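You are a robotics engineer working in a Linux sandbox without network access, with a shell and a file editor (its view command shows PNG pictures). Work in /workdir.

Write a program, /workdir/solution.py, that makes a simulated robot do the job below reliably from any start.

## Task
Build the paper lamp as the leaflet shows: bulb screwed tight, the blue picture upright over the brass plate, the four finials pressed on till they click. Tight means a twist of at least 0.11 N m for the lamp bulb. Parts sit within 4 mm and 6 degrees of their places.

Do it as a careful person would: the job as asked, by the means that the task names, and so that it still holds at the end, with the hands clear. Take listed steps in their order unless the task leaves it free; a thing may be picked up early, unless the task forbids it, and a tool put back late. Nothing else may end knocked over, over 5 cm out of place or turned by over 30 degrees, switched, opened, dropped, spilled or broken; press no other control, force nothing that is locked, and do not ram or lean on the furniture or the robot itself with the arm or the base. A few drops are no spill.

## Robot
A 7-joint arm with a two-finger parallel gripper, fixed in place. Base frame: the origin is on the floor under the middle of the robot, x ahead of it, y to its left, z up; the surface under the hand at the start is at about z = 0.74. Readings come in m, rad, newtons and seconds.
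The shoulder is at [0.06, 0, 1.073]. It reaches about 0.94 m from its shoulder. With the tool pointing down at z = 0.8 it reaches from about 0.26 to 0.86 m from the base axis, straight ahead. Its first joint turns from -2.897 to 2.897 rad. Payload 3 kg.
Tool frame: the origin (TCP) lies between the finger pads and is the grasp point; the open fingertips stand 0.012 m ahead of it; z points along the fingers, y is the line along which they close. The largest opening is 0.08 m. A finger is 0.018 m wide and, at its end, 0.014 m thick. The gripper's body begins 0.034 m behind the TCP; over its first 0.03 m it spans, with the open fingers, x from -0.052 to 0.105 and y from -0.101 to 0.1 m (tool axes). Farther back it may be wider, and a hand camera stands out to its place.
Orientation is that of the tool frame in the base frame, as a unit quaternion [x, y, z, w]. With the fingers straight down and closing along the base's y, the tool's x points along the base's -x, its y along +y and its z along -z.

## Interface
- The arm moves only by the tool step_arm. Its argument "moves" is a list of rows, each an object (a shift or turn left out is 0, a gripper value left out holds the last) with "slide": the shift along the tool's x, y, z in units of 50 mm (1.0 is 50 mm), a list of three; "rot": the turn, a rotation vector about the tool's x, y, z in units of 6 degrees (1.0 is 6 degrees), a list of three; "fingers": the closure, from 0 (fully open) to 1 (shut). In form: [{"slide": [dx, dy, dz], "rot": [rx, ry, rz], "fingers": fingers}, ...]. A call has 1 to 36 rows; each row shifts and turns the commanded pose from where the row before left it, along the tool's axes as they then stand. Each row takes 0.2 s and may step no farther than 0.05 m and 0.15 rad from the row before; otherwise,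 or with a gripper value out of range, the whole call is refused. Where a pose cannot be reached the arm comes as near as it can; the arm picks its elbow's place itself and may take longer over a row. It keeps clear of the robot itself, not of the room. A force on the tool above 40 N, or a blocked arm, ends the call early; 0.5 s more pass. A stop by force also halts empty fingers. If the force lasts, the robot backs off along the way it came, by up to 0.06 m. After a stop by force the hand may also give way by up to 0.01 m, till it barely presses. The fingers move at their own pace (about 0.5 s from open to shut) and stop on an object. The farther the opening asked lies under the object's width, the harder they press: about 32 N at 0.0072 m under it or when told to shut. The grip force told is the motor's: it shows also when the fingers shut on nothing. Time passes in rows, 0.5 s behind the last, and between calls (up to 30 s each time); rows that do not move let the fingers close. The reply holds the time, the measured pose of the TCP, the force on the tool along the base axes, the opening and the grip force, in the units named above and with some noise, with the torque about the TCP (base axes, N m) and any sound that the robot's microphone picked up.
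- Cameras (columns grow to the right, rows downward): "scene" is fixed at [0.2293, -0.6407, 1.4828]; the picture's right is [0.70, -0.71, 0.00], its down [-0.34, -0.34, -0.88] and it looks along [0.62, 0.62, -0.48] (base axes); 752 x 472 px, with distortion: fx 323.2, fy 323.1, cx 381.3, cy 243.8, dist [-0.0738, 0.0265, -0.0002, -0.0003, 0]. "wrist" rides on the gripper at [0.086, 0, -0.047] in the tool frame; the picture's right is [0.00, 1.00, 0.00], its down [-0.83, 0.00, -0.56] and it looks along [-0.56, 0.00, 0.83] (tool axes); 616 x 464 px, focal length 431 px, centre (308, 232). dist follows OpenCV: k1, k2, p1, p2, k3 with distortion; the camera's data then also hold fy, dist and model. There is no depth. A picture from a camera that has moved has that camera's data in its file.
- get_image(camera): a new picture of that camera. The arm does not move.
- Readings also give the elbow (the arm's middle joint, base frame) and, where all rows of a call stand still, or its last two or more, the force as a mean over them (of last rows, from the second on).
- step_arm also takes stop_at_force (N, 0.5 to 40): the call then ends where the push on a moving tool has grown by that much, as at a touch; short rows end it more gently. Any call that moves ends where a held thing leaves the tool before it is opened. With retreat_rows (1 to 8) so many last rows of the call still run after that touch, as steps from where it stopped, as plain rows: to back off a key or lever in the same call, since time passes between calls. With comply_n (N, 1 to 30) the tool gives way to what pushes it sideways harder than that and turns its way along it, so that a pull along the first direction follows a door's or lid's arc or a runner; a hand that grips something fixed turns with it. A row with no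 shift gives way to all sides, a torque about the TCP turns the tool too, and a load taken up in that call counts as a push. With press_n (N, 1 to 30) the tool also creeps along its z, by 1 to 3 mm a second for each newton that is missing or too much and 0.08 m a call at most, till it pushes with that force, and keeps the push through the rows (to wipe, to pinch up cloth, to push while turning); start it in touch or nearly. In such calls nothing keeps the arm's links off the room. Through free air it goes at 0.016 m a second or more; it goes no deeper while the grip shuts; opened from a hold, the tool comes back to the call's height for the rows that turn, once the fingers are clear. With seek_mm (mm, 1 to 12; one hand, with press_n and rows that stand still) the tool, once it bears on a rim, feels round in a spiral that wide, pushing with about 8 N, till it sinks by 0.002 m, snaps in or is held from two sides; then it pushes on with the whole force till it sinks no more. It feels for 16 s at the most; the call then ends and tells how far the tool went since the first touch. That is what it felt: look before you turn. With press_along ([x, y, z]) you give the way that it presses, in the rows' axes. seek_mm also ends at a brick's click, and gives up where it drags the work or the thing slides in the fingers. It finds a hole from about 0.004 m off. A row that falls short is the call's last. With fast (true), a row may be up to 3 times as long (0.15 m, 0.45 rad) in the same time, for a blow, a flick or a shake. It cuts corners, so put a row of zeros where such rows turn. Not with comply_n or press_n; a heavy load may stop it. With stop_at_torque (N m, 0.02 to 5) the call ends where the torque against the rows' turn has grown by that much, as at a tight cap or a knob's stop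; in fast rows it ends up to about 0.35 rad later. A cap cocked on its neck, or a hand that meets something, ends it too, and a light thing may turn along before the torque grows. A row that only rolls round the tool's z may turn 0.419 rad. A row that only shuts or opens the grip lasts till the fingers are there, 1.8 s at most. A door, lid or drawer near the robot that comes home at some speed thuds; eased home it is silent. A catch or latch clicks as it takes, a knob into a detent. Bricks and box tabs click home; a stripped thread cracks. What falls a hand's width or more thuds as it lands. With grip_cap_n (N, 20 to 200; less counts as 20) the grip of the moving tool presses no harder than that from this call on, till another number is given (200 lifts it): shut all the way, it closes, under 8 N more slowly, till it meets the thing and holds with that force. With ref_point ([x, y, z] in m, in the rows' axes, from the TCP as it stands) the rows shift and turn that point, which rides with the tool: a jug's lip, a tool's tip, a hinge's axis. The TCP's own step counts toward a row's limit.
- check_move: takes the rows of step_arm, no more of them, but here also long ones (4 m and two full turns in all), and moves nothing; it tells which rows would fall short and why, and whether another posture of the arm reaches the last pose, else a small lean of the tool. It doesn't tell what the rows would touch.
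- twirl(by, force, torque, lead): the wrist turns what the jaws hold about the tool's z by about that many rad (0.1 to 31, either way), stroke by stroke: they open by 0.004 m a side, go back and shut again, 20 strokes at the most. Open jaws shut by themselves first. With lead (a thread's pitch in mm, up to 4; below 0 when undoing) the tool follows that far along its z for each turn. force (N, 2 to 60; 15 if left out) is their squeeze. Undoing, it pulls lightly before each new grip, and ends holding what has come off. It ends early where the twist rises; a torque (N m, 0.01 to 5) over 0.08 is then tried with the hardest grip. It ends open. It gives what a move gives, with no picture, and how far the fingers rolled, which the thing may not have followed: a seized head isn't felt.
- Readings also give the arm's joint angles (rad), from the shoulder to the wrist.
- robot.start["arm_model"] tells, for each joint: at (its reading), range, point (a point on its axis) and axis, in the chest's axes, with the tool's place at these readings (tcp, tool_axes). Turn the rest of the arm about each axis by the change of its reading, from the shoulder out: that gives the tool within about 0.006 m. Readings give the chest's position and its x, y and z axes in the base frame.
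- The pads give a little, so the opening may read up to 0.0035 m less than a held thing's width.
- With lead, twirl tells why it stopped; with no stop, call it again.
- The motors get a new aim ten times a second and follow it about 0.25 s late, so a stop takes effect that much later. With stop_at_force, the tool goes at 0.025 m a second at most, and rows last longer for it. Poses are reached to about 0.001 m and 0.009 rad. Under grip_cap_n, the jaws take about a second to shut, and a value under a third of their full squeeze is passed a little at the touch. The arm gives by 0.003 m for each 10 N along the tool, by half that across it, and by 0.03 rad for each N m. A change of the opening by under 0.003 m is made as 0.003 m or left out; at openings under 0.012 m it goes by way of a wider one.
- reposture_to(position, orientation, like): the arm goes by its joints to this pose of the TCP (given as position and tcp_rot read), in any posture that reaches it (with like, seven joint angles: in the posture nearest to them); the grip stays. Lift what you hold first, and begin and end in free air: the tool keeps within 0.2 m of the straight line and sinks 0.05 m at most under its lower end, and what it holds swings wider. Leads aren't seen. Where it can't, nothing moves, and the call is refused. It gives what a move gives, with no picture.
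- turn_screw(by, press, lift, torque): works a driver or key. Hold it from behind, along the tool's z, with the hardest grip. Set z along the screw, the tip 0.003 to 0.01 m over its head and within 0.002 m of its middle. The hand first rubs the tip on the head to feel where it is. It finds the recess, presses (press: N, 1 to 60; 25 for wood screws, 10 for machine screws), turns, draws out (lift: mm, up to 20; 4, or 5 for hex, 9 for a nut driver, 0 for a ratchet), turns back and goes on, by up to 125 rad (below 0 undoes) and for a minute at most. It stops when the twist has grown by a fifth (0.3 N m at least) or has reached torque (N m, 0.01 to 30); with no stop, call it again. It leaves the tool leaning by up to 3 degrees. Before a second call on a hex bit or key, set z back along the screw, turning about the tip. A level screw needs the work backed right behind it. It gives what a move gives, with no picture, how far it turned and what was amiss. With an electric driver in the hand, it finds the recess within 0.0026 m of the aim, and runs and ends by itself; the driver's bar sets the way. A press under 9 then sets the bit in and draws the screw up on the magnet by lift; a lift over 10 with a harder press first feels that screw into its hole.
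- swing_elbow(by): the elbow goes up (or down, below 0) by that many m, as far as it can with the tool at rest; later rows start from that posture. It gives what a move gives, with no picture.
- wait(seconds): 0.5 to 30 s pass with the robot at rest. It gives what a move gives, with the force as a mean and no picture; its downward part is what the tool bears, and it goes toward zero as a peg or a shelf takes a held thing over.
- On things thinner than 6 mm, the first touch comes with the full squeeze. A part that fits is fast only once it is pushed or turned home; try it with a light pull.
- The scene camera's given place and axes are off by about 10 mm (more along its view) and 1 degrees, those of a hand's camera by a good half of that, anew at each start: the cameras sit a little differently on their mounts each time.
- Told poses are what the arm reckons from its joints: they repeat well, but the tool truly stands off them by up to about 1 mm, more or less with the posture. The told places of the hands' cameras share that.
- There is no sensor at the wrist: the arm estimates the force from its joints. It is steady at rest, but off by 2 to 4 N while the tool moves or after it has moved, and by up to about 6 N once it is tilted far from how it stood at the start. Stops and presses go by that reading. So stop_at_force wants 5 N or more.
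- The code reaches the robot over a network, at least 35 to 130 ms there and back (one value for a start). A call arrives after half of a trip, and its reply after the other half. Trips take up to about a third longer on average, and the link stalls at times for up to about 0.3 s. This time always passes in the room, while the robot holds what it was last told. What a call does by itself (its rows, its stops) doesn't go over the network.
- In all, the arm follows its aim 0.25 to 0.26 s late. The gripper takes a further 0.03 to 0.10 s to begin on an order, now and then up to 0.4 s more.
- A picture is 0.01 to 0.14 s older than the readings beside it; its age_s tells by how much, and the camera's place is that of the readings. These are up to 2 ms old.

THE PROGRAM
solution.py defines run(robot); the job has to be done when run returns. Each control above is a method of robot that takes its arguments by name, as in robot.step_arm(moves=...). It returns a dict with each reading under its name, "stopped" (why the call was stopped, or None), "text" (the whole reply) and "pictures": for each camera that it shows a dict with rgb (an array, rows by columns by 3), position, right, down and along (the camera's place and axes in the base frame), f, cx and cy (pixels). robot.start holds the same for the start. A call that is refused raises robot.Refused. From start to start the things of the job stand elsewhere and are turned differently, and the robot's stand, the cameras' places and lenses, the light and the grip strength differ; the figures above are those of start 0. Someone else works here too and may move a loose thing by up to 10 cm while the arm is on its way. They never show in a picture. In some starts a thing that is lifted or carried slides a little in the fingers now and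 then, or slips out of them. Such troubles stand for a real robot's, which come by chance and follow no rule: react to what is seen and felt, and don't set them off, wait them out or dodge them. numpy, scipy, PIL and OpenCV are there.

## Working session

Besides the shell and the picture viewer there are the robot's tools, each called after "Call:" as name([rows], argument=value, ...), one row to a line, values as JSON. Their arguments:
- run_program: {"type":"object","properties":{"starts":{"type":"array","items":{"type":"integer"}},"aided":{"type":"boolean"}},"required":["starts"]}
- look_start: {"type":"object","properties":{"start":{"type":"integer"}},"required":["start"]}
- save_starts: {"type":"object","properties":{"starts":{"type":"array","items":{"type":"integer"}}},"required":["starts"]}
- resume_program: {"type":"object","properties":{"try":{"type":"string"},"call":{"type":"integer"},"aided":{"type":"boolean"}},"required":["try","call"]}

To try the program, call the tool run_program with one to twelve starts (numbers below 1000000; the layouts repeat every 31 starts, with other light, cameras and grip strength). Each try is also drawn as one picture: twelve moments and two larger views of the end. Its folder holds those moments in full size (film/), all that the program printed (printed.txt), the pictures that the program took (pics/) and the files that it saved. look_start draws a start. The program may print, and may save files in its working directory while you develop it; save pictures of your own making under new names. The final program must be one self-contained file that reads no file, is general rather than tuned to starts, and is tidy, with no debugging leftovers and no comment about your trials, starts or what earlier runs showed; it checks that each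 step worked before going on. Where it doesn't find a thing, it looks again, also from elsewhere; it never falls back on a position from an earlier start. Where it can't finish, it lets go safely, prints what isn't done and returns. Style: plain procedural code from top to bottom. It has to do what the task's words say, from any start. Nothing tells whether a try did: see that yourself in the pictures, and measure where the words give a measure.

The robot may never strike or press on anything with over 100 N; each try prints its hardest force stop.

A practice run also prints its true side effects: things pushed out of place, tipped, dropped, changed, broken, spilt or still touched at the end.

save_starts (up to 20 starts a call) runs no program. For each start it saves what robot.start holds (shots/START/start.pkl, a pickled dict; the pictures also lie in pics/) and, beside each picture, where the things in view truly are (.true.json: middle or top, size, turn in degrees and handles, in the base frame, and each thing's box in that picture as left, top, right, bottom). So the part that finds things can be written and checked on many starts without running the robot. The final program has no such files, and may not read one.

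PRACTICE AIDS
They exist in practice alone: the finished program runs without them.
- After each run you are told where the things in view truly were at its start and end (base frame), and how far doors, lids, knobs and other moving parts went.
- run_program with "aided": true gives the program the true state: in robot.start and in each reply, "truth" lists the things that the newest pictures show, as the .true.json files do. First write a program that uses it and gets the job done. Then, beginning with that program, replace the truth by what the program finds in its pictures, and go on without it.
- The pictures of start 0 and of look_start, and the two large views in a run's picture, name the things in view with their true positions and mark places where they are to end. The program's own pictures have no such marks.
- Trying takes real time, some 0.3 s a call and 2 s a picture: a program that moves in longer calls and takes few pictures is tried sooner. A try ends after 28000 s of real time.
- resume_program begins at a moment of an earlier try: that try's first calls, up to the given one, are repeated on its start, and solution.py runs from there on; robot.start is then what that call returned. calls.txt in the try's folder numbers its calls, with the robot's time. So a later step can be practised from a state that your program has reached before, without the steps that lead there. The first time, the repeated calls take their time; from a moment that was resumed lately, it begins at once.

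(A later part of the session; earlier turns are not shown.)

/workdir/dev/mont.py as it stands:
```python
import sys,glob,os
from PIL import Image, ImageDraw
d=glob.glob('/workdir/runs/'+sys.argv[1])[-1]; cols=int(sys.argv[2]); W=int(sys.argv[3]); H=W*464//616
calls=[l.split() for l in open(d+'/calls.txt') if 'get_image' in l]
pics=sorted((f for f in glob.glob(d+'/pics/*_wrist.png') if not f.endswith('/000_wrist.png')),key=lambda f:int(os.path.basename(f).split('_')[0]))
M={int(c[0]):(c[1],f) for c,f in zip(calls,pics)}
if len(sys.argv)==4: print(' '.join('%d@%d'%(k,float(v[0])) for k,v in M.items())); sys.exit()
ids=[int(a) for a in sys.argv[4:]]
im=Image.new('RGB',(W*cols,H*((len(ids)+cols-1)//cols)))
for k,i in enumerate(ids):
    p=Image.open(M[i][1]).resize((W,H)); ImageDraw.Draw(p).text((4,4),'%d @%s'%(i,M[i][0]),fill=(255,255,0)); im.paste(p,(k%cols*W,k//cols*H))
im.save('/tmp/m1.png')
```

```bash
cd /workdir && cat src/50_handle.py
```

```text
# ---------------------------------------------------------------- taking and putting

# How each kind is held: the height of the grip on its axis, its width there, the room for the open
# fingers, and the turns about its axis and the pitches (degrees) that the hand may take.
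GRIPS = {
    "base": (0.0155, 0.032, 0.02, range(0, 360, 30), (0, 15, 30)),
    "bulb": (0.047, 0.038, 0.018, (0, 180), (25, 35, 45, 55, 65, 75, 85)),
    "post": (0.152, 0.02, 0.016, (0, 90, 180, 270), (0, 15, 30, 45, 60, 75, 90)),
    "panel": (0.136, 0.005, 0.025, (0, 180), (0, 10, 20)),
    "frame": (0.048, 0.014, 0.026, (0, 180), (0, 15, 30)),
    "finial": (0.013, 0.018, 0.016, (0, 180), (0, 15, 45, 60, 75, 90, 105)),
}
# How far each kind goes down from its first touch of the lamp to its seat.
DEPTHS = {"bulb": 0.011, "post": 0.016, "panel": 0.16, "frame": 0.023, "finial": 0.011}
HOVER = 0.032     # how high over that first touch the load is brought before it is lowered
LOOSE = 0.002     # how high a finial stays on its peg until it is pressed
# Where the load feels for its way in, from the place where that should be.
RINGS = ((0, [0]), (0.002, [90, 270, 0, 180]), (0, [0]), (0.003, [45, 225, 135, 315]), (0.004, [90, 270, 0, 180]))
TAPS = [size * heading(yaw * DEG) for size, yaws in RINGS for yaw in yaws]
# Things that lie: the height of their middle on the axis, and the ways to hold them if they only have to be moved,
# the surest first: the place along the axis and to either side of it, the opening, and the skews and rolls (degrees)
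# that the hand may take.
LYING = {
    "finial": (0.015, [(0, 0, 0.034, (0, 15, -15), [0]), (0.001, 0, 0.05, (90, 75, 105), [0]),
                       (-0.002, 0, 0.026, [0], [0]), (-0.001, 0, 0.044, (30, 45, 60, -30, -45, -60), [0]),
                       (0.001, 0.004, 0.05, (90, 80, 100), [0])]),
    "bulb": (0.047, [(0, 0, 0.056, (0, 15, -15), [0]), (0, 0, 0.052, (0, 15, -15, 30, -30), (0, 10, -10, 20, -20)),
                     (-0.014, 0, 0.08, [90], [0]), (0, 0, 0.052, (42, -42), (0, 12, -12))]),
    "post": (0.08, [(along / 1000, 0, 0.036, [0], (0, 10, -10, 20, -20))
                    for along in (0, -20, 20, -35, 35, -50, 50, -70, 70)]),
}


def on_table(name, pose):
    return kind_of(name) in RESTS and (pose[2, 2] < 0.9 if name in POSTS else pose[2, 3] < TABLE + 0.05)


def lying(names):
    return [name for name in names if name in WORLD and kind_of(name) in LYING and on_table(name, WORLD[name])]


def open_width(name):
    return sum(GRIPS[kind_of(name)][1:3])


def clear_of_table(name, grip, width):
    """A grip, raised till the tips of the open fingers clear the table, or the rack if a post lies on it."""
    tool = WORLD[name] @ grip
    floor = RACK_TOP if name in POSTS and tool[2, 3] > RACK_TOP + 0.005 else TABLE
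    lowest = apply(tool, np.c_[CORNERS * (0.009, width / 2 + 0.014), np.full(4, 0.012)])[:, 2].min()
    return invert(WORLD[name]) @ shift(Z * max(floor + 0.002 - lowest, 0)) @ tool


def grips_for(name):
    """The tool poses, in a part's own axes, by which it can be taken and set in its seat."""
    height, _, _, spins, pitches = GRIPS[kind_of(name)]
    pitches = np.unique([pitches, np.negative(pitches)]) * DEG
    heights = np.maximum(height, 0.0035 + 0.012 * np.abs(np.cos(pitches)) + 0.009 * np.abs(np.sin(pitches)))
    if kind_of(name) == "finial" and WORLD[name][2, 2] > 0.9:
        spins, heights = range(0, 360, 45), heights + 0.001
    ahead = shift(X * 0.007 * (kind_of(name) == "panel"))      # so the hand's back and its camera clear the pegs
    grips = [from_above(Z * height, spin * DEG, pitch) @ ahead
             for spin in spins for pitch, height in zip(pitches, heights)]
    return [clear_of_table(name, grip, open_width(name)) for grip in grips if (WORLD[name] @ grip)[2, 2] < -0.3]


def middle_of(name):
    """A level pose in the middle of a lying finial or post, or of the bulb's globe, heading along its axis."""
    pose = WORLD[name]
    return upright(*apply(pose, Z * LYING[kind_of(name)][0]), np.arctan2(pose[1, 2], pose[0, 2]))


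def shifting_grips(name):
    """Sets of grips by which a lying thing can be moved, each with its opening; the surest come first."""
    middle = invert(WORLD[name]) @ middle_of(name)
    for along, aside, width, skews, rolls in LYING[kind_of(name)][1]:
        grips = [middle @ from_above((along, across, 0), (skew + side) * DEG, pitch * DEG) @ turn(X * roll * DEG)
                 for across in {aside, -aside} for skew in skews for side in (0, 180)
                 for pitch in range(-45, 46, 15) for roll in rolls]
        yield [clear_of_table(name, grip, width) for grip in grips], width


def tip_grips(width):
    """Grips on the bulb by the fingertips, which reach farthest: random ones, drawn ever closer round the roomiest."""
    limits = np.array([42 * DEG, 60 * DEG, 30 * DEG, 0.006])      # skew, pitch, roll, offset along the pads
    rows = np.c_[DICE.uniform(-limits, limits, (1500, 4)), np.arange(1500) % 2 * np.pi]
    for count in range(14):
        tools = middle_of("bulb") @ [from_above(0 * Z, skew + side, pitch) @ turn(X * roll) @ shift((offset, 0, -0.012))
                                     for skew, pitch, roll, offset, side in rows]
        joints, cost = postures(tools[:, None])
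        gap = np.minimum(hand_gap(tools, width, ["bulb"]), arm_gap(joints[:, 0], ["bulb"]))
        best = np.argsort(np.where(np.isfinite(cost), -gap, np.inf))[:40]
        rows = np.tile(rows[best], (8, 1))
        rows[40:, :4] = np.clip(rows[40:, :4] + DICE.normal(0, 0.2 * 0.8 ** count * limits, (280, 4)), -limits, limits)
    return invert(WORLD["bulb"]) @ tools[best]


def take_path(tool):
    """The hand comes along its fingers, or from straight above if they do not close level; then it lifts."""
    back = Z if abs(tool[2, 1]) > 0.05 else -tool[:3, 2]
    return [shift(back * way) @ tool for way in (0.07, 0.035, 0.015, 0)] + [shift(Z * 0.04) @ tool]


def drawn_back(tool, way):
    """The open hand draws back along its fingers, but always upward, so that they stay off the lamp."""
    return shift(way * unit(np.r_[-tool[:2, 2], max(-tool[2, 2], 0.25)])) @ tool


def put_path(tool, depth):
    down = [shift(Z * height) @ tool for height in (depth + HOVER, depth / 2, 0)]
    return down + [drawn_back(tool, 0.03), drawn_back(tool, 0.06)]


def leaning(tools):
    return np.arccos(np.clip([-tool[2, 2] for tool in tools], -1, 1))


def rate_takes(tools, width, skip):
    joints, cost = rate_paths([take_path(tool) for tool in tools], width, skip)
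    return joints, cost + leaning(tools) + sum(np.abs(tools - miss).max((1, 2)) < 0.1 for miss in MISSES)


def rate_puts(tools, width, depth, skip):
    joints, cost = rate_paths([put_path(tool, depth) for tool in tools], width, skip)
    return joints, cost + 0.5 * leaning(tools)


def best_transfer(name, grips, width, goals, depth, penalties=0):
    """The best way to bring a thing to one of some goals: the cost, the grip, the joints before it, which goal."""
    joints, take_cost = rate_takes([WORLD[name] @ grip for grip in grips], width, [name])
    cost = np.full((len(grips), len(goals)), np.inf)
    for index in np.flatnonzero(np.isfinite(take_cost)):
        there, put_cost = rate_puts([goal @ grips[index] for goal in goals], width, depth, [name])
        cost[index] = take_cost[index] + put_cost + 0.1 * np.abs(there[:, 0] - joints[index, -1]).max(1) + penalties
    index, goal = np.unravel_index(cost.argmin(), cost.shape)
    return cost[index, goal], grips[index], joints[index, 0], goal


def take(name, grip, width, joints, anyhow=False, lift=0.04):
    """Goes to a thing, looks whether it is still there, grips it and lifts it; anyhow, if it only has to be moved."""
    planned, middle = WORLD[name], middle_of(name) if anyhow else None
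    fingers(width)
    travel(take_path(planned @ grip)[0], joints)
    if on_table(name, planned):
        expect(name, [look()])
    elif kind_of(name) != "panel":
        follow(name, [look()], 0.003, STEADY)
    if apart(planned, WORLD[name]) > 0.006 or angle_between(planned, WORLD[name]) > 12 * DEG:
        raise Trouble(f"the {kind_of(name)} has moved")
    if anyhow:      # the hand keeps its planned attitude
        grip = invert(WORLD[name]) @ shift((middle_of(name) - middle)[:3, 3]) @ planned @ grip
    far, near, _, tool, _ = take_path(WORLD[name] @ grip)
    slide(near)
    arrived = slide(tool, 0.005, stop_at_force=10)
    if not arrived or not -0.0045 < fingers(0) - GRIPS[kind_of(name)][1] < (width if anyhow else 0.0025):
        MISSES.append(tool)
        fingers(width)
        slide(far)
        raise Trouble(f"the fingers did not get hold of the {kind_of(name)}")
    held = invert(measured()) @ WORLD[name]
    held[1, 3] = invert(grip)[1, 3]
    STATE.update(load=(name, pose_of(invert(grip)[:3, :3], held[:3, 3])), width=opening(), open=width)
    forget(name)
    nudge(Z * lift, 0.01)


def check_load(view):
    """Corrects the pose of an upright load, which may have swung between the pads, or slid down as it hangs or hung.

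    Tells whether the view shows how the load sits.
    """
    name, held = STATE["load"]
    tool, pose, kind = view["tool"], view["tool"] @ held, kind_of(name)
    level = upright(*tool[:3, 3], np.arctan2(-tool[0, 1], tool[1, 1]))
    # A post is seen too nearly end on to tell its height; touch tells that.
    play, steps = (0, 0) if kind == "post" else (0.001, 10 if kind == "panel" else 4)
    downs = [-Z, -pose[:3, :3] @ HOMES[name][2, :3]] if kind in ("bulb", "finial") else [-Z]
    slides = [0 * Z] + [0.003 * (step + 1) * down for down in downs for step in range(steps)]
    freedom = play / 2, 0.0003, play, 0.002, 0.0005, 0.0005
    fits = [fit([view], name, shift(way) @ pose, freedom, 0.004, level) for way in slides]
    fits.append(fit([view], name, pose, (0.001, 0.0003, 3 * play, 0.002, 0.03, 0.0005), 0.012, level))
    # The little that shows of a finial looks much the same from a bit farther off, so a level slide has to be plain.
    doubts = [min(5 * np.linalg.norm(way), 0.08) + 0.3 * (kind == "finial" and np.linalg.norm(way[:2]) > 0.002)
              for way in slides] + [0.15 + 40 / (fits[-1][2] + 1)]
    pose, share, _ = fits[np.argmax([share - doubt for (_, share, _), doubt in zip(fits, doubts)])]
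    if share > 0.5:
        STATE["load"] = view["load"] = name, invert(tool) @ pose
    return share > 0.5


def check_hang(view):
    """Corrects the pose of a post that hangs by its peg, and may do so askew."""
    (name, held), tool = STATE["load"], view["tool"]
    level = upright(*apply(tool, Z * 0.01), np.arctan2(-tool[0, 1], tool[1, 1]))
    fits = [fit([view], name, shift(Z * way) @ tool @ held, (0.003, 0.0003, 0.002, 0.03, 0.03, 0.03), 0.008, level)
            for way in np.linspace(-0.009, 0.009, 7)]
    STATE["load"] = name, invert(tool) @ max(fits, key=lambda result: result[1])[0]


def check_hold():
    """Sets a panel back in its slot if it has slid far down in the fingers as it was lifted."""
    name, held = STATE["load"]
    check_load(look())
    if apart(held, STATE["load"][1]) > 0.012:
        lower(HOMES[name])
        let_go(HOMES[name])
        raise Trouble("the panel has slid in the fingers")
    STATE["load"] = name, held


def check_centred():
    """Sets the frame down again if it does not hang by the middle of its handle."""
    view, (name, held) = look(), STATE["load"]
    pose = view["tool"] @ held
    fits = [fit([view], name, pose @ shift(X * way), (0.003, 0.0003, 0.002, 0.002, 0.01, 0.002), 0.004)
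            for way in np.linspace(-0.066, 0.066, 23)]
    along = apply(invert(pose), max(fits, key=lambda result: result[1])[0][:3, 3])[0]
    if abs(along) > 0.005:
        lower(HOMES[name])
        let_go(HOMES[name] @ shift(X * along))
        raise Trouble("the frame is not held by its middle")


def tool_for(pose):
    return pose @ invert(STATE["load"][1])


def height_over(goal):
    return measured()[2, 3] - tool_for(goal)[2, 3]


def hover_over(goal, depth):
    """Brings the load over a goal; a panel as much higher as the arm reaches, to clear the pegs even if it has slid."""
    for extra in (0.022, 0.011, 0) if STATE["load"][0] in PANELS else (0,):
        path = put_path(tool_for(goal), depth + extra)
        joints, cost = postures(np.array([path]))
        if np.isfinite(cost[0]):
            return travel(path[0], joints[0, 0])
    raise NoWay("the arm does not reach")


def gauge_post(goal):
    """Touches a post down beside its hole, which tells how far it has slid down in the fingers."""
    name, held = STATE["load"]
    nudge(Z * (0.045 - height_over(goal)), 0.005)
    slide(tool_for(goal @ shift((0.005, 0.005, 0.045))), 0.005)
    if not nudge(-Z * 0.035, 0.001, stop_at_force=5):
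        STATE["load"] = name, held @ shift(Z * (DEPTHS["post"] - height_over(goal)))


def enter(goal, depth, floor):
    """Taps round a seat till the load goes in, down to floor over its goal at the most. Tells whether it did."""
    rim = depth + 0.008
    for count, aside in enumerate(TAPS):
        target = goal @ shift(aside)
        slide(tool_for(shift(Z * (rim + 0.008)) @ target), 0.005, stop_at_force=8)
        for _ in range(3):
            miss = (target - measured() @ STATE["load"][1])[:3, 3]
            nudge(miss * (0.7, 0.7, 0) - Z * 0.002, 0.003)
        unstopped = nudge(Z * (floor - height_over(goal)), 0.001, stop_at_force=5)
        if unstopped or height_over(goal) < depth - min(depth / 7, 0.006):
            return True
        if count == 0 and STATE["load"][0] in POSTS:
            gauge_post(goal)
        rim = height_over(goal) + 0.002
        nudge(Z * 0.008, 0.004)
    return False


def lower(goal):
    """Lowers the load till it bears on something, more firmly if that is too early. Returns how high it stays."""
    for force in (6, 9, 13):
        if height_over(goal) < 0.02 or nudge(Z * (0.012 - height_over(goal)), 0.004, stop_at_force=force):
            nudge(-Z * (height_over(goal) + 0.008), 0.001, stop_at_force=force)
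        if height_over(goal) < 0.0025:
            break
    return height_over(goal)


def wedged(goal):
    """Whether the load is a panel in the lamp that has missed a groove, and so pushes the posts apart."""
    if STATE["load"][0] not in PANELS or goal[2, 3] < RACK_TOP:
        return False
    view = look()
    name = min(POSTS, key=lambda post: apart(WORLD[post], view["told"]))
    pose, share, _ = fit([view], name, WORLD[name], (0.0005,) * 3 + (0.04, 0.04, 0.005), 0.012)
    return share > 0.6 and angle_between(pose, WORLD[name]) > 2.5 * DEG


def insert(goal, depth):
    """Feels the load into a seat, or lifts it clear again. Tells whether it is in."""
    if enter(goal, depth, max(depth - 0.012, 0.001)) and abs(lower(goal)) < min(0.7 * depth, 0.032):
        if not wedged(goal):
            return True
    nudge(Z * (depth + HOVER - height_over(goal)), 0.005, stop_at_force=15)
    return False


def all_clicked():
    """Whether as many finials have been heard to snap on, and not to pop off again, as sit on the lamp."""
    return STATE["clicks"] >= sum(name in BUILT for name in FINIALS)


def press_down(forces):
    """Pushes straight down, ever harder, till the click is heard."""
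    for force in forces:
        if not all_clicked():
            nudge(-Z * (0.004 + 0.0007 * force), 0.001, stop_at_force=force)


def push_home(name):
    """Pushes on the top of a finial with the end of a finger."""
    tools = [from_above(apply(WORLD[name], Z * 0.0335), yaw * DEG, pitch * DEG) @ shift((0, 0.006, -0.012))
             for yaw in range(0, 360, 30) for pitch in (0, 10)]
    index, joints = best_path([take_path(tool) for tool in tools], 3 * leaning(tools), 0, [name])
    fingers(0)
    travel(shift(Z * 0.03) @ tools[index], joints[1])
    if not nudge(-Z * 0.036, 0.002, stop_at_force=6):
        press_down((20, 30))
    nudge(Z * 0.04, 0.01)


def secure_finials():
    """Pushes on the finials of the lamp, the newest first, till all have clicked. Tells whether they have."""
    for name in reversed(BUILT):
        if name in FINIALS and not all_clicked():
            with suppress(Trouble):
                push_home(name)
    return all_clicked()


def let_go(pose):
    """Opens the fingers and draws them back, leaving the load at a pose."""
    name, STATE["load"] = STATE["load"][0], None
    WORLD.update(with_parts(name, pose))
    fingers(STATE["open"])
    slide(drawn_back(STATE["aim"], 0.06), 0.015)


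def put_down(goal):
    """Sets the load on the table, and sees where it comes to rest."""
    name = STATE["load"][0]
    hover_over(goal, 0)
    lower(goal)
    let_go(goal)
    expect(name, look_at(goal[:3, 3], np.pi, 75 * DEG, 0.36) if name in ("base", "frame") else [look()], 0.012)


def sight_seat(seat):
    """Brings the load over a seat of the lamp and looks at both; where the lamp does not show, also from elsewhere."""
    name = STATE["load"][0]
    kind = kind_of(name)
    hover_over(WORLD["base"] @ seat, DEPTHS[kind])
    view = look()
    if not check_load(view) and kind == "finial" and STATE["attempt"] < 3:
        raise Trouble("the finial has shifted in the fingers")
    if kind == "finial":
        follow("base", [view], 0.004, STEADY)
    elif kind != "frame" and not follow("base", [view]):       # the frame hides the lamp from the camera
        expect("base", look_at(WORLD["base"][:3, 3], np.pi, 60 * DEG, 0.4))
        hover_over(WORLD["base"] @ seat, DEPTHS[kind])


def park(seat):
    """Leaves the finial in the hand loose on a peg, to be taken again from above."""
    sight_seat(seat)
    goal = shift(Z * LOOSE) @ WORLD["base"] @ seat
    if not enter(goal, DEPTHS["finial"] - LOOSE, 0.0015):
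        raise Trouble("the finial does not go onto its peg")
    let_go(goal)


def stand_aside():
    """Stands the finial in the hand on the table, where it topples if it has swung. Tells whether there was a way."""
    name = STATE["load"][0]
    goals = open_places(name)
    costs = rate_puts([tool_for(goal) for goal in goals], STATE["open"], 0, ())[1]
    if np.isinf(costs.min()):
        return False
    goal = goals[costs.argmin()]
    hover_over(goal, 0)
    lower(goal)
    let_go(goal)
    search(name, [view for side in (135, 225) for view in look_at(goal[:3, 3], side * DEG, 62 * DEG, 0.27)])
    return True


def put_back():
    """Returns the load to where it was taken from; a finial that was upright rather goes on the table."""
    name = STATE["load"][0]
    home = HOMES[name]
    if name in FINIALS and home[2, 2] > 0.9:
        if not stand_aside():
            park(invert(WORLD["base"]) @ shift(-Z * LOOSE) @ home)
    elif on_table(name, home):
        put_down(home)
    else:
        depth = 0.016 if kind_of(name) == "post" else 0.022
        hover_over(home, depth)
        if name in POSTS and opening() < 0.01:
            check_hang(look())
        else:
            check_load(look())
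        if not insert(home, depth):
            raise Trouble(f"the {kind_of(name)} does not go back into its rack")
        let_go(home)


def put_in(seat):
    """Sets the load in a seat of the lamp, and sees that it stays there; a finial has to click."""
    name = STATE["load"][0]
    kind = kind_of(name)
    for aside in (0, 0.002, -0.002) if kind == "panel" else (0, 0):
        sight_seat(seat)
        if insert(WORLD["base"] @ seat @ shift(X * aside), DEPTHS[kind]):
            break
    else:
        raise Trouble(f"the {kind} does not go into its seat")
    BUILT[name] = seat
    if kind == "finial":
        press_down((14, 20))
    let_go(WORLD["base"] @ seat)
    seated = secure_finials() if kind == "finial" else not inspect([name])
    if not seated:
        del BUILT[name]
        forget(name)
        raise Trouble(f"the {kind} is not fast in its seat")
```

```bash
cd /workdir && cat src/60_job.py; sed -n 330,410p runs/081_start623/calls.txt | cut -c1-200
```

```text
# ---------------------------------------------------------------- making room

def spread_out(places, costs, spacing, count):
    """The cheapest of some places, no two of them closer than spacing."""
    chosen = []
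    while len(chosen) < count and np.isfinite(costs).any():
        chosen.append(places[costs.argmin()])
        costs = np.where(np.linalg.norm(places - chosen[-1], axis=1) < spacing, np.inf, costs)
    return chosen


def loose_small():
    return [name for name in ("bulb", *FINIALS) if name in WORLD and name not in BUILT]


def foresee(site):
    """Puts a stand-in for the finished lamp at a site, or (None) takes it away. Returns the things that it replaces."""
    WORLD.pop("lamp", None)
    if site is None:
        return ()
    WORLD["lamp"] = site @ shift(-Z * 0.033)
    return "base", "frame", "bulb", *POSTS, *PANELS


def awkwardness(name, site=None):
    """The cost of the best grip on a lying thing: as things stand, or beside the finished lamp at a site."""
    skip = (name, *foresee(site))
    costs = [rate_takes(WORLD[name] @ grips, width, skip)[1].min() for grips, width in shifting_grips(name)]
    foresee(None)
    return min(cost + 0.4 * rank for rank, cost in enumerate(costs))


def lamp_site():
    """The pose nearest to the base's at which the arm reaches all round the lamp, and past it to the finials."""
    base = WORLD["base"]
    centres = np.vstack([base[:3, 3], STATE["ground"] + Z * base[2, 3]])
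    slab = centres[:, None] + np.mgrid[-0.08:0.081:0.02, -0.08:0.081:0.02, -0.025:0].reshape(3, -1).T @ base[:3, :3].T
    radius, moved = np.linalg.norm(centres[:, :2], axis=1), np.linalg.norm(centres - centres[0], axis=1)
    lacks = [radius - 0.73, 0.5 - radius, 0.225 - np.linalg.norm(centres - WORLD["frame"][:3, 3], axis=1),
             0.135 - distances(centres + Z * 0.1, POSTS + PANELS), 0.21 - distances(centres + Z * 0.18, ["leaflet"]),
             centres[:, 0].min() + 0.04 * (moved > 0) - centres[:, 0]]
    blocked = (moved > 0) & (distances(slab, ["post rack", "panel rack", "block", "frame"]).min(1) < 0.012)
    crowded = sum(distances(slab, [name]).min(1) < 0.012 for name in loose_small())
    costs = 10 * np.maximum(lacks, 0).sum(0) + moved + (moved > 0) * (0.02 + 0.05 * crowded) + blocked
    costs[costs >= costs.min() + 0.35] = np.inf
    sites = [pose_of(base[:3, :3], centre) for centre in spread_out(centres, costs, 0.035, 20)]
    hemmed_in = [name for name in at_hand(FINIALS) if np.isinf(awkwardness(name))]
    return next((site for site in sites if all(np.isfinite(awkwardness(name, site)) for name in hemmed_in)), sites[0])


def open_places(name):
    """Level poses, turned every way, at the places on the table that leave most room for a small thing and the hand."""
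    width, others = GRIPS[kind_of(name)][1], [other for other in WORLD if other not in (name, "table")]
    places = STATE["ground"] + Z * (TABLE + width / 2)
    free, radius = distances(places, others), np.linalg.norm(places[:, :2], axis=1)
    hand, forearm = places + Z * 0.08, places * (0.8, 0.8, 1) + Z * 0.25
    lacks = [2 * (0.06 - free), 0.12 - distances(hand, others), 0.1 - distances(forearm, others),
             0.4 - radius, radius - 0.68]
    places = spread_out(places, np.where(free > 0.02 + width, np.maximum(lacks, 0).sum(0), np.inf), 0.08, 5)
    return np.array([pose for place in places for pose in spun(upright(*place[:2], TABLE, 0), 12)])


def better_places(name, wanted, site):
    """Poses for a lying thing in the most open places, and the cost of taking it there by one of the wanted grips."""
    kind, skip = kind_of(name), (name, *foresee(site))
    goals = open_places(name) @ RESTS[kind][3]
    costs = np.min([rate_takes(goals @ grip, open_width(name), skip)[1] for grip in wanted], 0)
    foresee(None)
    room = gaps(*boxes_of(SHAPES[kind], goals), (name, "table")).min(1)
    return goals, np.where(room > 0.005, np.minimum(costs, 5), np.inf)


def drag_bulb(width=0.048):
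    """Draws the bulb over the table by the fingertips, turning about its globe, to where a sure grip has room."""
    def dragged(x, y, yaw, pitch):
        return middle @ upright(x, y, 0, yaw) @ turn(tool[:3, 1] * pitch) @ invert(middle)

    pose, middle, grips = WORLD["bulb"], shift(middle_of("bulb")[:3, 3]), tip_grips(width)
    joints, costs = rate_takes(pose @ grips, width, ["bulb"])
    if np.isinf(costs.min()):
        raise Trouble("the hand cannot get at the bulb")
    grip, before, tool = grips[costs.argmin()], joints[costs.argmin(), 0], pose @ grips[costs.argmin()]
    drags = DICE.uniform(-1, 1, (4000, 4)) * (0.08, 0.08, 0.7, 0.6)
    ends = np.array([dragged(*drag[:3], 0) @ pose for drag in drags])
    paths = [[dragged(*drag * part) @ tool for part in (0.15, 0.4, 0.7, 1)] for drag in drags]
    costs = rate_paths([[*path, path[-1] @ shift(-Z * 0.06)] for path in paths], width, ["bulb"])[1]
    costs[gaps(*boxes_of(SHAPES["bulb"], ends), ["bulb", "table"]).min(1) < 0.005] = np.inf
    costs += 20 * np.linalg.norm(ends[:, :2, 3], axis=1)
    nearest = costs.argsort()[:12]
    for index in nearest:
        WORLD["bulb"] = ends[index]
        costs[index] += min(awkwardness("bulb"), 4)
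    WORLD["bulb"], best = pose, nearest[costs[nearest].argmin()]
    if np.isinf(costs[best]):
        raise Trouble("the hand has no room to drag the bulb")
    take("bulb", grip, width, before, anyhow=True, lift=0)
    slide(STATE["aim"] @ invert(tool) @ paths[best][-1], 0.006, stop_at_force=12)
    let_go(ends[best])
    expect("bulb", [look()], 0.012)


def shift_aside(name, wanted, site=None):
    """Lays a thing where a wanted grip can take it, now or beside the lamp at a site. Tells whether it could."""
    if name == "bulb" and np.isinf(awkwardness(name)):
        drag_bulb()
    goals, costs = better_places(name, wanted, site)
    for grips, width in shifting_grips(name):
        grips = np.array(grips)[np.argsort(rate_takes(WORLD[name] @ grips, width, [name])[1])[:8]]
        cost, grip, joints, index = best_transfer(name, grips, width, goals, 0, costs)
        if np.isfinite(cost):
            take(name, grip, width, joints, anyhow=True)
            put_down(goals[index])
            return True
    return False


def clear_site(site):
    """Moves the small things that are where the base is to go, or that the hand could not get at beside the lamp."""
    for name in loose_small():
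        offset = apply(invert(site), middle_of(name)[:3, 3])[:2]
        covered = apart(site, WORLD["base"]) > 0.004 and np.abs(offset).max() < 0.115
        if covered or name != "bulb" and awkwardness(name, site) > 1.8:
            shift_aside(name, sorted(grips_for(name), key=lambda grip: (WORLD[name] @ grip)[2, 2])[:6], site)


def make_room():
    site = lamp_site()
    clear_site(site)
    if apart(site, WORLD["base"]) > 0.004:
        cost, grip, joints, _ = best_transfer("base", grips_for("base"), open_width("base"), [site], 0)
        if np.isinf(cost):
            raise Trouble("the hand cannot get at the base")
        take("base", grip, open_width("base"), joints)
        put_down(site)
        clear_site(WORLD["base"])


# ---------------------------------------------------------------- building

def at_hand(names):
    names = [name for name in names if name in WORLD and name not in BUILT]
    if not names:
        raise Trouble("the next part is not to be seen, or not to be got at")
    return names


def fetch(names, seats):
    """Takes the handiest of some parts for the handiest of some seats. Returns the seat; None if there is no way."""
    goals = [WORLD["base"] @ seat for seat in seats]
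    plans = [(*best_transfer(name, grips_for(name), open_width(name), goals, DEPTHS[kind_of(name)]), name)
             for name in at_hand(names)]
    cost, grip, joints, index, name = min(plans, key=lambda plan: plan[0])
    if np.isfinite(cost):
        take(name, grip, open_width(name), joints)
        if name in PANELS and STATE["attempt"] < 2:
            check_hold()
        if name == "frame" and STATE["attempt"] < 4:
            check_centred()
        return seats[index]


def seat_cost(name, grip, seats):
    tools = [WORLD["base"] @ seat @ grip for seat in seats]
    return rate_puts(tools, open_width(name), DEPTHS[kind_of(name)], [name])[1].min()


def lay_ready(names, seats):
    """Lays one of some lying things so that it can be taken by a grip that serves a seat. Tells whether it could."""
    for name in lying(names):
        rest = RESTS[kind_of(name)][3]
        wanted = [grip for grip in grips_for(name)
                  if (rest @ grip)[2, 2] < -0.6 and np.isfinite(seat_cost(name, grip, seats))]
        if wanted and shift_aside(name, wanted):
            return True
    return False


def fetch_anyhow(names, seats):
    """Like fetch; but where no grip serves as things lie, one of them is first laid ready."""
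    seat = fetch(names, seats)
    return fetch(names, seats) if seat is None and lay_ready(names, seats) else seat


def mount(names, seats):
    seat = fetch_anyhow(names, seats)
    if seat is None:
        raise Trouble(f"the hand has no way to bring the {kind_of(names[0])} to its seat")
    put_in(seat)


def mount_bulb():
    """The empty base is first set where the whole lamp can be built."""
    make_room()
    mount(["bulb"], spun(shift(Z * 0.01), 18))


def stand_up(name):
    """Stands a fallen post in its rack again, if the hand can get at it."""
    slot = invert(WORLD["base"]) @ WORLD["post rack"] @ shift(Y * SLOTS[POSTS.index(name)])
    seat = fetch_anyhow([name], spun(slot, 4))
    if seat is not None:
        HOMES[name] = WORLD["base"] @ seat
        put_back()


def mount_post(seat):
    """Only a post that stands in the rack, with its grooves known, goes into the base."""
    fallen = lying(POSTS)
    for name in fallen:
        stand_up(name)
    standing = at_hand([name for name in POSTS if name not in lying(POSTS)])
    if fallen or STATE["attempt"]:
        find_grooves(standing)
    mount(standing, [seat])


def mount_panel(names, seat):
    """Trouble with a panel may have knocked a post over, and then the lamp cannot be built on."""
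    if STATE["attempt"] and inspect(POSTS):
        raise Trouble("a post no longer stands in the base")
    mount(names, [seat])


def mount_finial(seats, other_seats):
    """A finial lies, so the hand comes to its peg from the side; where it cannot, it regrips on another peg."""
    for count in range(3):
        parked = [name for name in at_hand(FINIALS) if not on_table(name, WORLD[name])]
        if count == 0 and STATE["attempt"] in (2, 4) and not parked:      # lasting trouble may pass with a new lie
            lay_ready(FINIALS, seats + other_seats)
        seat = fetch(parked or FINIALS, seats)
        if seat is not None:
            return put_in(seat)
        seat = fetch(FINIALS, other_seats) if other_seats and not parked else None
        if seat is not None:
            park(seat)
        elif not lay_ready(FINIALS, seats + other_seats):
            break
    raise Trouble("the hand has no way to bring the finial to its peg")


def tighten_bulb():
    def above(yaw):
        return from_above(apply(WORLD["bulb"], Z * 0.047), yaw)

    yaws = np.arange(12) * 30 * DEG
    index, joints = best_path([take_path(above(yaw)) for yaw in yaws], 0, open_width("bulb"), ["bulb"])
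    fingers(open_width("bulb"))
    travel(take_path(above(yaws[index]))[0], joints[0])
    expect("base", [look()])
    start = above(yaws[index])
    slide(start, 0.005, stop_at_force=10)
    for _ in range(4):
        tight = STATE["tight"] = "rose to the torque" in call("twirl", by=25, force=15, torque=0.2, lead=3)["text"]
        if tight:
            break
    STATE["aim"] = measured()
    sunk = start[2, 3] - measured()[2, 3]
    BUILT["bulb"] = shift(Z * 0.001) if tight else shift(-Z * sunk) @ BUILT["bulb"]
    WORLD.update(with_parts("base", WORLD["base"]))
    fingers(0.06)
    nudge(Z * 0.07)
    if not tight:
        raise Trouble("the bulb does not get tight")


def far_first(seats):
    return sorted(seats, key=lambda seat: -np.linalg.norm((WORLD["base"] @ seat)[:2, 3]))


def spun(seat, count):
    return [seat @ turn(Z * 2 * np.pi * index / count) for index in range(count)]


def recover():
    """Puts back what the hand holds, and looks for the loose things again."""
    if STATE["load"]:
        put_back()
    if "picture" in STATE:
        look_again()


def persist(step, *arguments):
    """Does a step; after trouble it recovers and tries again."""
    for attempt in range(6):
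        STATE["attempt"] = attempt
        try:
            if attempt:
                recover()
            return step(*arguments)
        except Trouble as trouble:
            print(f"Trouble: {trouble}.")
    raise Trouble("the trouble does not pass")


def stand_clear():
    """Puts back what the hand holds, or else sets it on whatever is below, and raises the hand."""
    with suppress(Trouble):
        if STATE["load"]:
            put_back()
    with suppress(Trouble):
        if STATE["load"]:
            nudge(-Z * 0.5, 0.005, stop_at_force=6)
            let_go(measured() @ STATE["load"][1])
    with suppress(Trouble):
        nudge(Z * 0.05, stop_at_force=10)


def build():
    persist(take_stock)
    persist(mount_bulb)
    persist(tighten_bulb)
    corners = [turn(Z * side * QUARTER) @ shift((-0.06, -0.06, 0)) for side in range(4)]
    sides = [turn(Z * side * QUARTER) @ shift((0, -0.06, 0)) for side in range(4)]
    for seat in far_first(corners):
        persist(mount_post, seat)
    lattices = [name for name in PANELS if name != STATE["picture"]]
    for seat in far_first(sides[1:]):
        persist(mount_panel, lattices, seat)
    persist(mount_panel, [STATE["picture"]], sides[0])
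    persist(mount, ["frame"], spun(shift(Z * 0.16), 2))
    sideways = [from_above(Z * 0.013, 0, pitch) for pitch in (QUARTER, -QUARTER)]
    pegs = sorted((spun(shift(Z * 0.172) @ corner, 16) for corner in far_first(corners)),
                  key=lambda seats: -min(seat_cost("finial", grip, seats) for grip in sideways))
    for index, seats in enumerate(pegs):
        persist(mount_finial, seats, sum(pegs[index + 1:], []))


def run(robot):
    STATE.update(robot=robot, reply=robot.start, load=None, clicks=0, tight=False, attempt=0)
    STATE["aim"] = measured()
    load_arm(robot.start)
    CAMERA.update(mount=invert(measured()) @ camera_pose(robot.start["pictures"]["wrist"]), error=np.eye(4))
    WORLD["table"] = shift(Z * TABLE)
    try:
        build()
        missing = inspect(["frame", *FINIALS])
    except Trouble:
        stand_clear()
        missing = [name for name in PARTS if name not in BUILT]
    undone = [f"the {name.replace(':', ' ')} is not in place" for name in missing]
    if not STATE["tight"]:
        undone.append("the bulb is not tight")
    print(f"Not done: {'; '.join(undone)}." if undone else "The lamp is built.")
330 644.8 s step_arm
331 645.6 s step_arm
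332 650.5 s step_arm
333 658.1 s step_arm
334 661.8 s step_arm
335 663.0 s wait
336 663.1 s get_image
337 664.1 s step_arm
338 665.7 s step_arm
339 668.6 s reposture_to
340 669.9 s wait
341 670.0 s get_image
342 671.0 s step_arm
343 674.3 s reposture_to
344 675.3 s step_arm
345 677.5 s step_arm
346 678.4 s step_arm
347 680.0 s step_arm
348 681.2 s wait
349 681.3 s get_image
350 682.6 s step_arm
351 683.9 s step_arm
352 685.3 s step_arm
353 686.3 s step_arm
354 687.8 s step_arm
355 690.9 s reposture_to
356 692.1 s wait
357 692.2 s get_image
358 694.1 s reposture_to
359 695.3 s wait
360 695.4 s get_image
361 697.5 s reposture_to
362 698.7 s wait
363 698.8 s get_image
364 700.4 s reposture_to
365 701.6 s wait
366 701.7 s get_image
367 704.1 s reposture_to
368 705.4 s wait
369 705.4 s get_image
370 707.6 s reposture_to
371 708.8 s wait
372 708.9 s get_image
373 711.4 s reposture_to
374 712.7 s wait
375 712.7 s get_image
376 718.3 s reposture_to
377 719.6 s wait
378 719.6 s get_image
379 720.9 s step_arm
380 724.2 s reposture_to
381 725.2 s step_arm
382 727.4 s step_arm
383 728.3 s step_arm
384 729.3 s step_arm
385 730.5 s step_arm
386 733.6 s reposture_to
387 734.8 s wait
388 734.9 s get_image
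389 736.8 s reposture_to
390 738.0 s wait
391 738.1 s get_image
392 740.2 s reposture_to
393 741.5 s wait
394 741.5 s get_image
395 743.7 s reposture_to
396 745.0 s wait
397 745.0 s get_image
398 746.7 s reposture_to
399 748.1 s wait
400 748.2 s get_image
401 749.8 s reposture_to
402 751.0 s wait
403 751.1 s get_image
404 753.6 s reposture_to
405 754.8 s wait
406 754.9 s get_image
407 760.5 s reposture_to
408 761.8 s wait
409 761.8 s get_image
410 763.1 s step_arm
```

```bash
cd /workdir && python3 dev/mont.py 081_start623 3 616 341 349 357 360 378 388
```

```text
(no output)
```

View /tmp/m1.png

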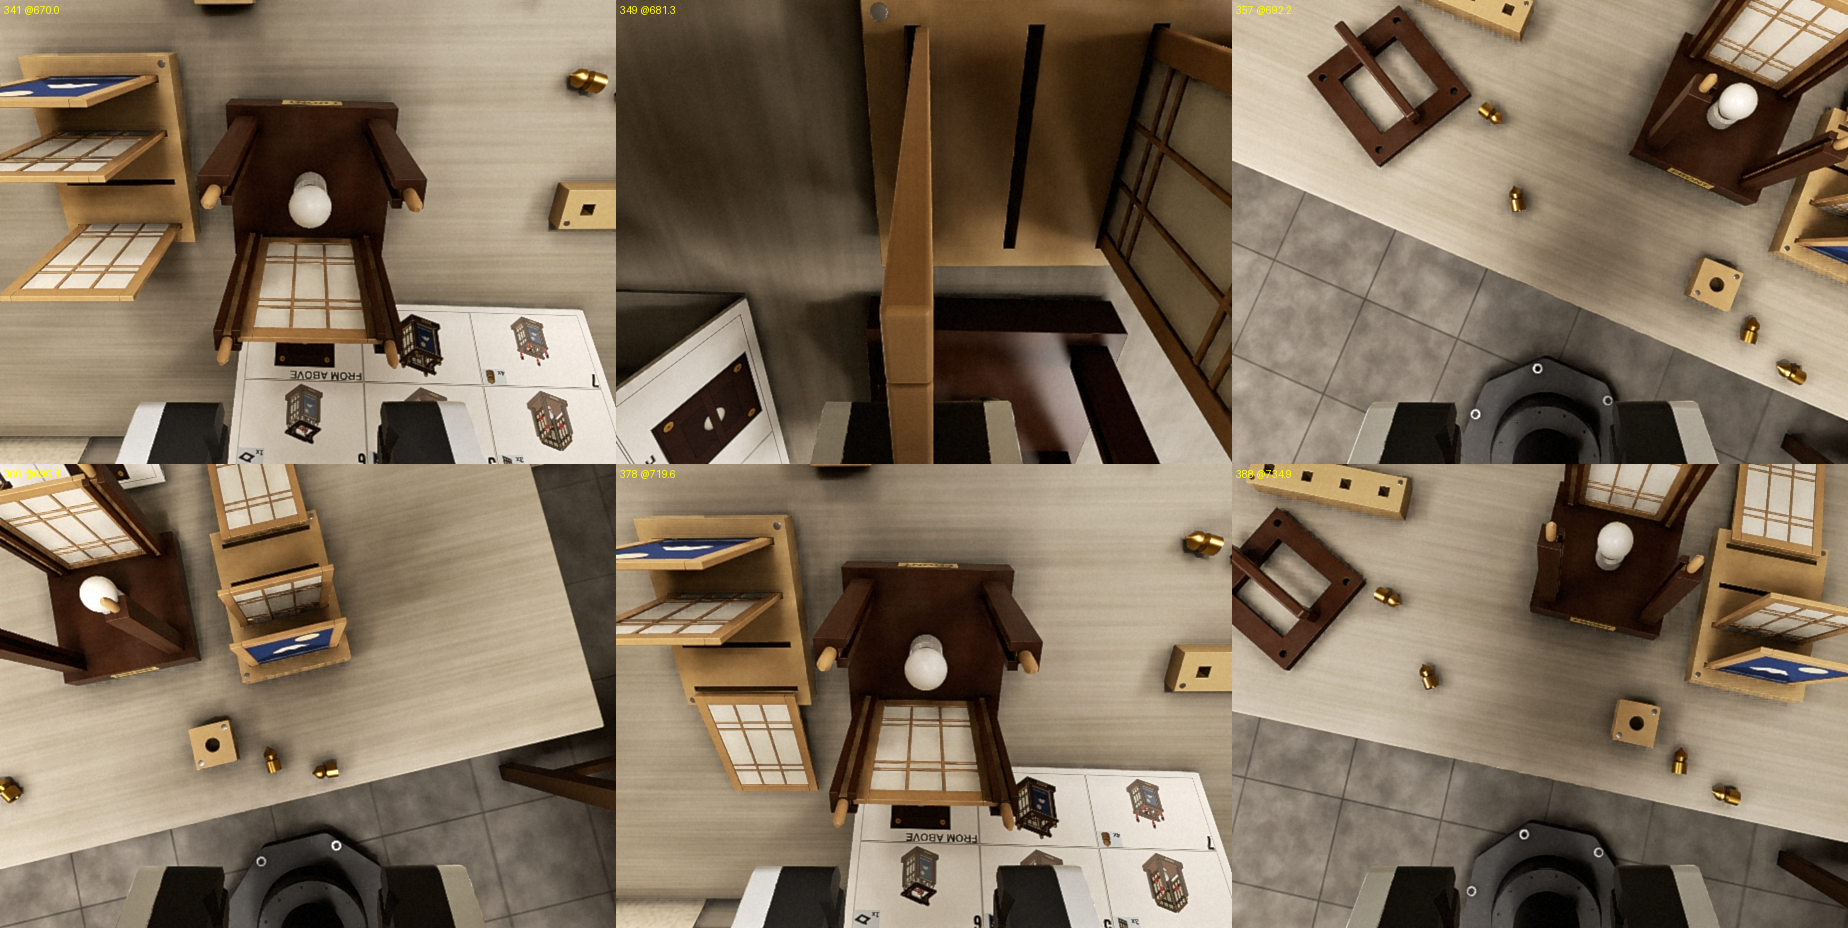

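```bash
cd /workdir; cat dev/rp.py; echo ------; cat dev/log.py; echo ------; cat dev/off.py; echo -----; cat dev/ed.py; ls runs/081_start623 | head -20
```

```text
# offline replay of the pictures of a final-build run
exec(open('/workdir/dev/off.py').read())
import json,os
from PIL import Image
def open_run(run):
    global PM
    d='/workdir/runs/'+run
    calls=[int(l.split()[0]) for l in open(d+'/calls.txt') if 'get_image' in l]
    pics=sorted((f for f in glob.glob(d+'/pics/*_wrist.png') if not f.endswith('/000_wrist.png')),key=lambda f:int(os.path.basename(f).split('_')[0]))
    PM=dict(zip(calls,pics)); CAMERA.clear(); WORLD.clear(); BUILT.clear()
    mount=MOUNT; sp='/workdir/shots/%s/start.pkl'%run.split('start')[1]
    if os.path.exists(sp): s=pickle.load(open(sp,'rb')); STATE['reply']=s; mount=invert(measured())@camera_pose(s['pictures']['wrist'])
    CAMERA.update(mount=mount,error=np.eye(4)); WORLD['table']=shift(Z*TABLE)
    views=[lp(i) for i in calls[:7]]; Q=[lp(i) for i in calls[7:12]]
    globals()['look_at']=lambda *a:[Q.pop(0)] if Q else []
    views+=calibrate(views)
    for n in ("leaflet","frame","panel rack","post rack","block"): search(n,views)
    return views
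def lp(i,w=0.05,load=None):
    p=json.load(open(PM[i][:-3]+'json')); p['rgb']=np.array(Image.open(PM[i]).convert('RGB'))
    rd=dict(_s); rd['grip_width']=w; FAKE.d=dict(pictures=dict(wrist=p),read=rd); STATE.update(robot=FAKE,reply=rd,load=load,clicks=0,attempt=0,width=w)
    v=look(); v['rgb']=p['rgb']; return v
------


# ---- dev logging (appended after src)
import pickle, time, builtins, json
np.set_printoptions(precision=2, suppress=True, linewidth=220)
_LOG=open('log.txt','w')
def L(*a):
    builtins.print('%6.1f'%STATE['reply']['clock'],*a,file=_LOG); _LOG.flush()
def print(*a):
    L('PRINT',*a); builtins.print('%.0f'%STATE['reply']['clock'],*a)
_STD=('clock','position','tcp_rot','contact_force','ft_torque','grip_width','grasp_force','joint angles','elbow','chest position','chest axes','mean force',"joints allow a turn about the tool's z of")
_N=[0]; _TR={}
_KIND={'paper lamp base':'base','lamp post':'post','white lattice panel':'panel','blue picture panel':'panel','lamp top frame':'frame','lamp bulb':'bulb','brass finial':'finial'}
_MID={'base':-0.006,'post':0.0835,'panel':0.079,'frame':0.029,'bulb':0.033,'finial':0.016}
def _truth(r):
    T=r.get('truth') or []
    return T['things'] if isinstance(T,dict) else T
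class _Robot:
    def __init__(s,r): s.r=r; s.start=r.start; s.Refused=r.Refused
    def __getattr__(s,k):
        def f(**a):
            _N[0]+=1; r=getattr(s.r,k)(**a)
            if k=='get_image':
                r['read']={k:v for k,v in STATE['reply'].items() if k not in('pictures',)}; r['state']=dict(WORLD=dict(WORLD),BUILT=dict(BUILT),CAMERA=dict(CAMERA),load=STATE['load'],HOMES=dict(HOMES),STATE={k:v for k,v in STATE.items() if k not in('robot','reply')})
                pickle.dump(r,open('v%03d.pkl'%_N[0],'wb')); _TR['now']=_truth(r); L('  #%d picture'%_N[0])
            elif k!='wait':
                x=[l[:75] for l in r['text'].split('\n') if l.split(':')[0] not in _STD and l.strip() and not l.startswith('truth')]
                o={q:v for q,v in a.items() if q not in('moves','position','orientation','like','press_along')}
                L('  #%d'%_N[0],k[:4],o or '',np.array(r['position'])*1000,'F',np.array(r['contact_force']).round(0),'g %.1f'%(r['grip_width']*1000),x or '')
            return r
        return f
def _vs(name,pose):
    k=kind_of(name); T=[t for t in _TR.get('now',[]) if _KIND.get(t['name'])==k]
    if not T: return ''
    m=apply(pose,Z*_MID[k]); t=min(T,key=lambda t:np.linalg.norm(m-t['centre']))
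    return 'est-true %s dyaw %.1f tilt est %.1f true %s'%((m-t['centre'])*1000,wrap(yaw_of(pose)-t['yaw']*DEG)/DEG,np.arccos(min(pose[2,2],1))/DEG,t['tilt'])
def _wrap(fn,before=None,after=None):
    f=globals()[fn]
    def g(*a,**k):
        if before: before(*a,**k)
        r=f(*a,**k)
        if after: after(r,*a,**k)
        return r
    globals()[fn]=g
_F=[]
_wrap('fit',after=lambda r,*a,**k:_F.append((round(float(r[1]),2),int(r[2]))))
_wrap('follow',after=lambda r,n,v,*a:L('follow',n,r,_F[-1:],_vs(n,WORLD[n]) if len(v)==1 else ''))
_wrap('search',before=lambda *a:_F.clear(),after=lambda r,n,v:L('search',n,r,sorted(_F)[::-1][:3],WORLD[n][:3,3]*1000 if r else ''))
def _cl0(v): _TR['held']=STATE['load'][1]; _F.clear()
def _cl1(r,v):
    d=STATE['load'][1]@invert(_TR['held']); L('load',STATE['load'][0],_F,'change',d[:3,3]*1000,Rotation.from_matrix(d[:3,:3]).as_rotvec()/DEG,_vs(STATE['load'][0],v['tool']@STATE['load'][1]))
_wrap('check_load',_cl0,_cl1)
_wrap('take',before=lambda n,g,w,j,**k:L('TAKE',n,'at',WORLD[n][:3,3]*1000,'lean %.0f'%(np.arccos(min(1,-(WORLD[n]@g)[2,2]))/DEG),'skew %.0f'%(np.arcsin(min(1,abs(g[2,1])))/DEG),'w %.0f'%(w*1000)))
_wrap('lower',after=lambda r,*a:L('lower rest %.1f'%(r*1000)))
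_wrap('enter',after=lambda r,g,*a:L('enter',r,'%.1f'%(height_over(g)*1000)))
_wrap('sits_right',after=lambda r,n,v,*a:L('sits',n,r,_F[-1]))
_wrap('put_down',before=lambda g:L('PUT DOWN',g[:3,3]*1000))
_wrap('turn_to_match',after=lambda r,n,s,p:L('match',n,np.array(s),r))
_wrap('lamp_site',after=lambda r:L('SITE',r[:3,3]*1000,'from',WORLD['base'][:3,3]*1000))
_wrap('take_stock',after=lambda r,*a:pickle.dump(dict(WORLD=dict(WORLD),ground=STATE['ground'],picture=STATE['picture'],start={k:v for k,v in STATE['robot'].start.items() if k!='pictures'},reply={k:v for k,v in STATE['reply'].items() if k!='pictures'},CAMERA=dict(CAMERA)),open('stock.pk','wb')))
_wrap('wedged',after=lambda r,g:L('wedged',r,_F[-1:]))
_wrap('check_centred',after=lambda r:L('centred',[a for a,b in _F[-23:]]))
_run=run
def run(robot):
    t=time.time(); _run(_Robot(robot)); L('real',time.time()-t)
------
# offline harness: exec the sources, replay pickled pictures
import glob,pickle,time,sys
for f in sorted(glob.glob('/workdir/src/*.py')): exec(compile(open(f).read(),f,'exec'))
np.set_printoptions(precision=4, suppress=True, linewidth=200)
class Fake:
    def get_image(s,camera): return s.d
    def wait(s,seconds): return s.d['read']
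FAKE=Fake()
_s=pickle.load(open('/workdir/shots/0/start.pkl','rb')); STATE['reply']=_s; MOUNT=invert(measured())@camera_pose(_s['pictures']['wrist']); load_arm(_s)
def lv(f,load=None):
    FAKE.d=pickle.load(open(f,'rb')); CAMERA.setdefault('mount',MOUNT); STATE.update(robot=FAKE,reply=FAKE.d['read'],load=load,width=0,clicks=0,attempt=0); v=look(); v['rgb']=FAKE.d['pictures']['wrist']['rgb']; return v
def draw(v,things,sc=2,crop=None):
    im=cv2.resize(np.ascontiguousarray(v['rgb'][:,:,::-1]),None,fx=sc,fy=sc,interpolation=cv2.INTER_CUBIC)
    for n,p in things:
        P,N,C,L=outline(v,with_parts(n,p))
        if not len(P): continue
        px=project(v,P); o,s=find_edges(v,px,N,C,2.5)
        for q,a,b in zip(px,o,s): cv2.circle(im,tuple(int(a) for a in np.round(((q+0.5)*sc-0.5)*4)),4,(0,255,0) if b*ramp(abs(a),2,1)>0.5 else (0,0,255),-1,cv2.LINE_AA,2)
    if crop is not None:
        c=(project(v,crop[0])*sc).astype(int); h=crop[1]; im=cv2.copyMakeBorder(im,h,h,h,h,0); c=np.clip(c,0,np.array(im.shape[1::-1])-2*h); im=im[c[1]:c[1]+2*h,c[0]:c[0]+2*h]
    return im
def tile(ims,cols,out='/tmp/m1.png'):
    ims=list(ims)
    while len(ims)%cols: ims.append(ims[0]*0)
    cv2.imwrite(out,np.vstack([np.hstack(ims[i:i+cols]) for i in range(0,len(ims),cols)]))
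-----
def sub(f,a,b):
    f='/workdir/'+f; s=open(f).read(); assert s.count(a)==1,(f,s.count(a),a); open(f,'w').write(s.replace(a,b))
def redef(f,name,new):
    import re
    f='/workdir/'+f; s=open(f).read(); m=re.search(r'^def %s\(.*?(?=\n\n\n|\Z)'%name,s,re.S|re.M); assert m,name
    open(f,'w').write(s[:m.start()]+new.strip('\n')+('\n' if m.end()==len(s) else '')+s[m.end():] if new else s[:m.start()]+s[m.end()+3:])
calls.txt
film
film.png
pics
printed.txt
solution.py
```

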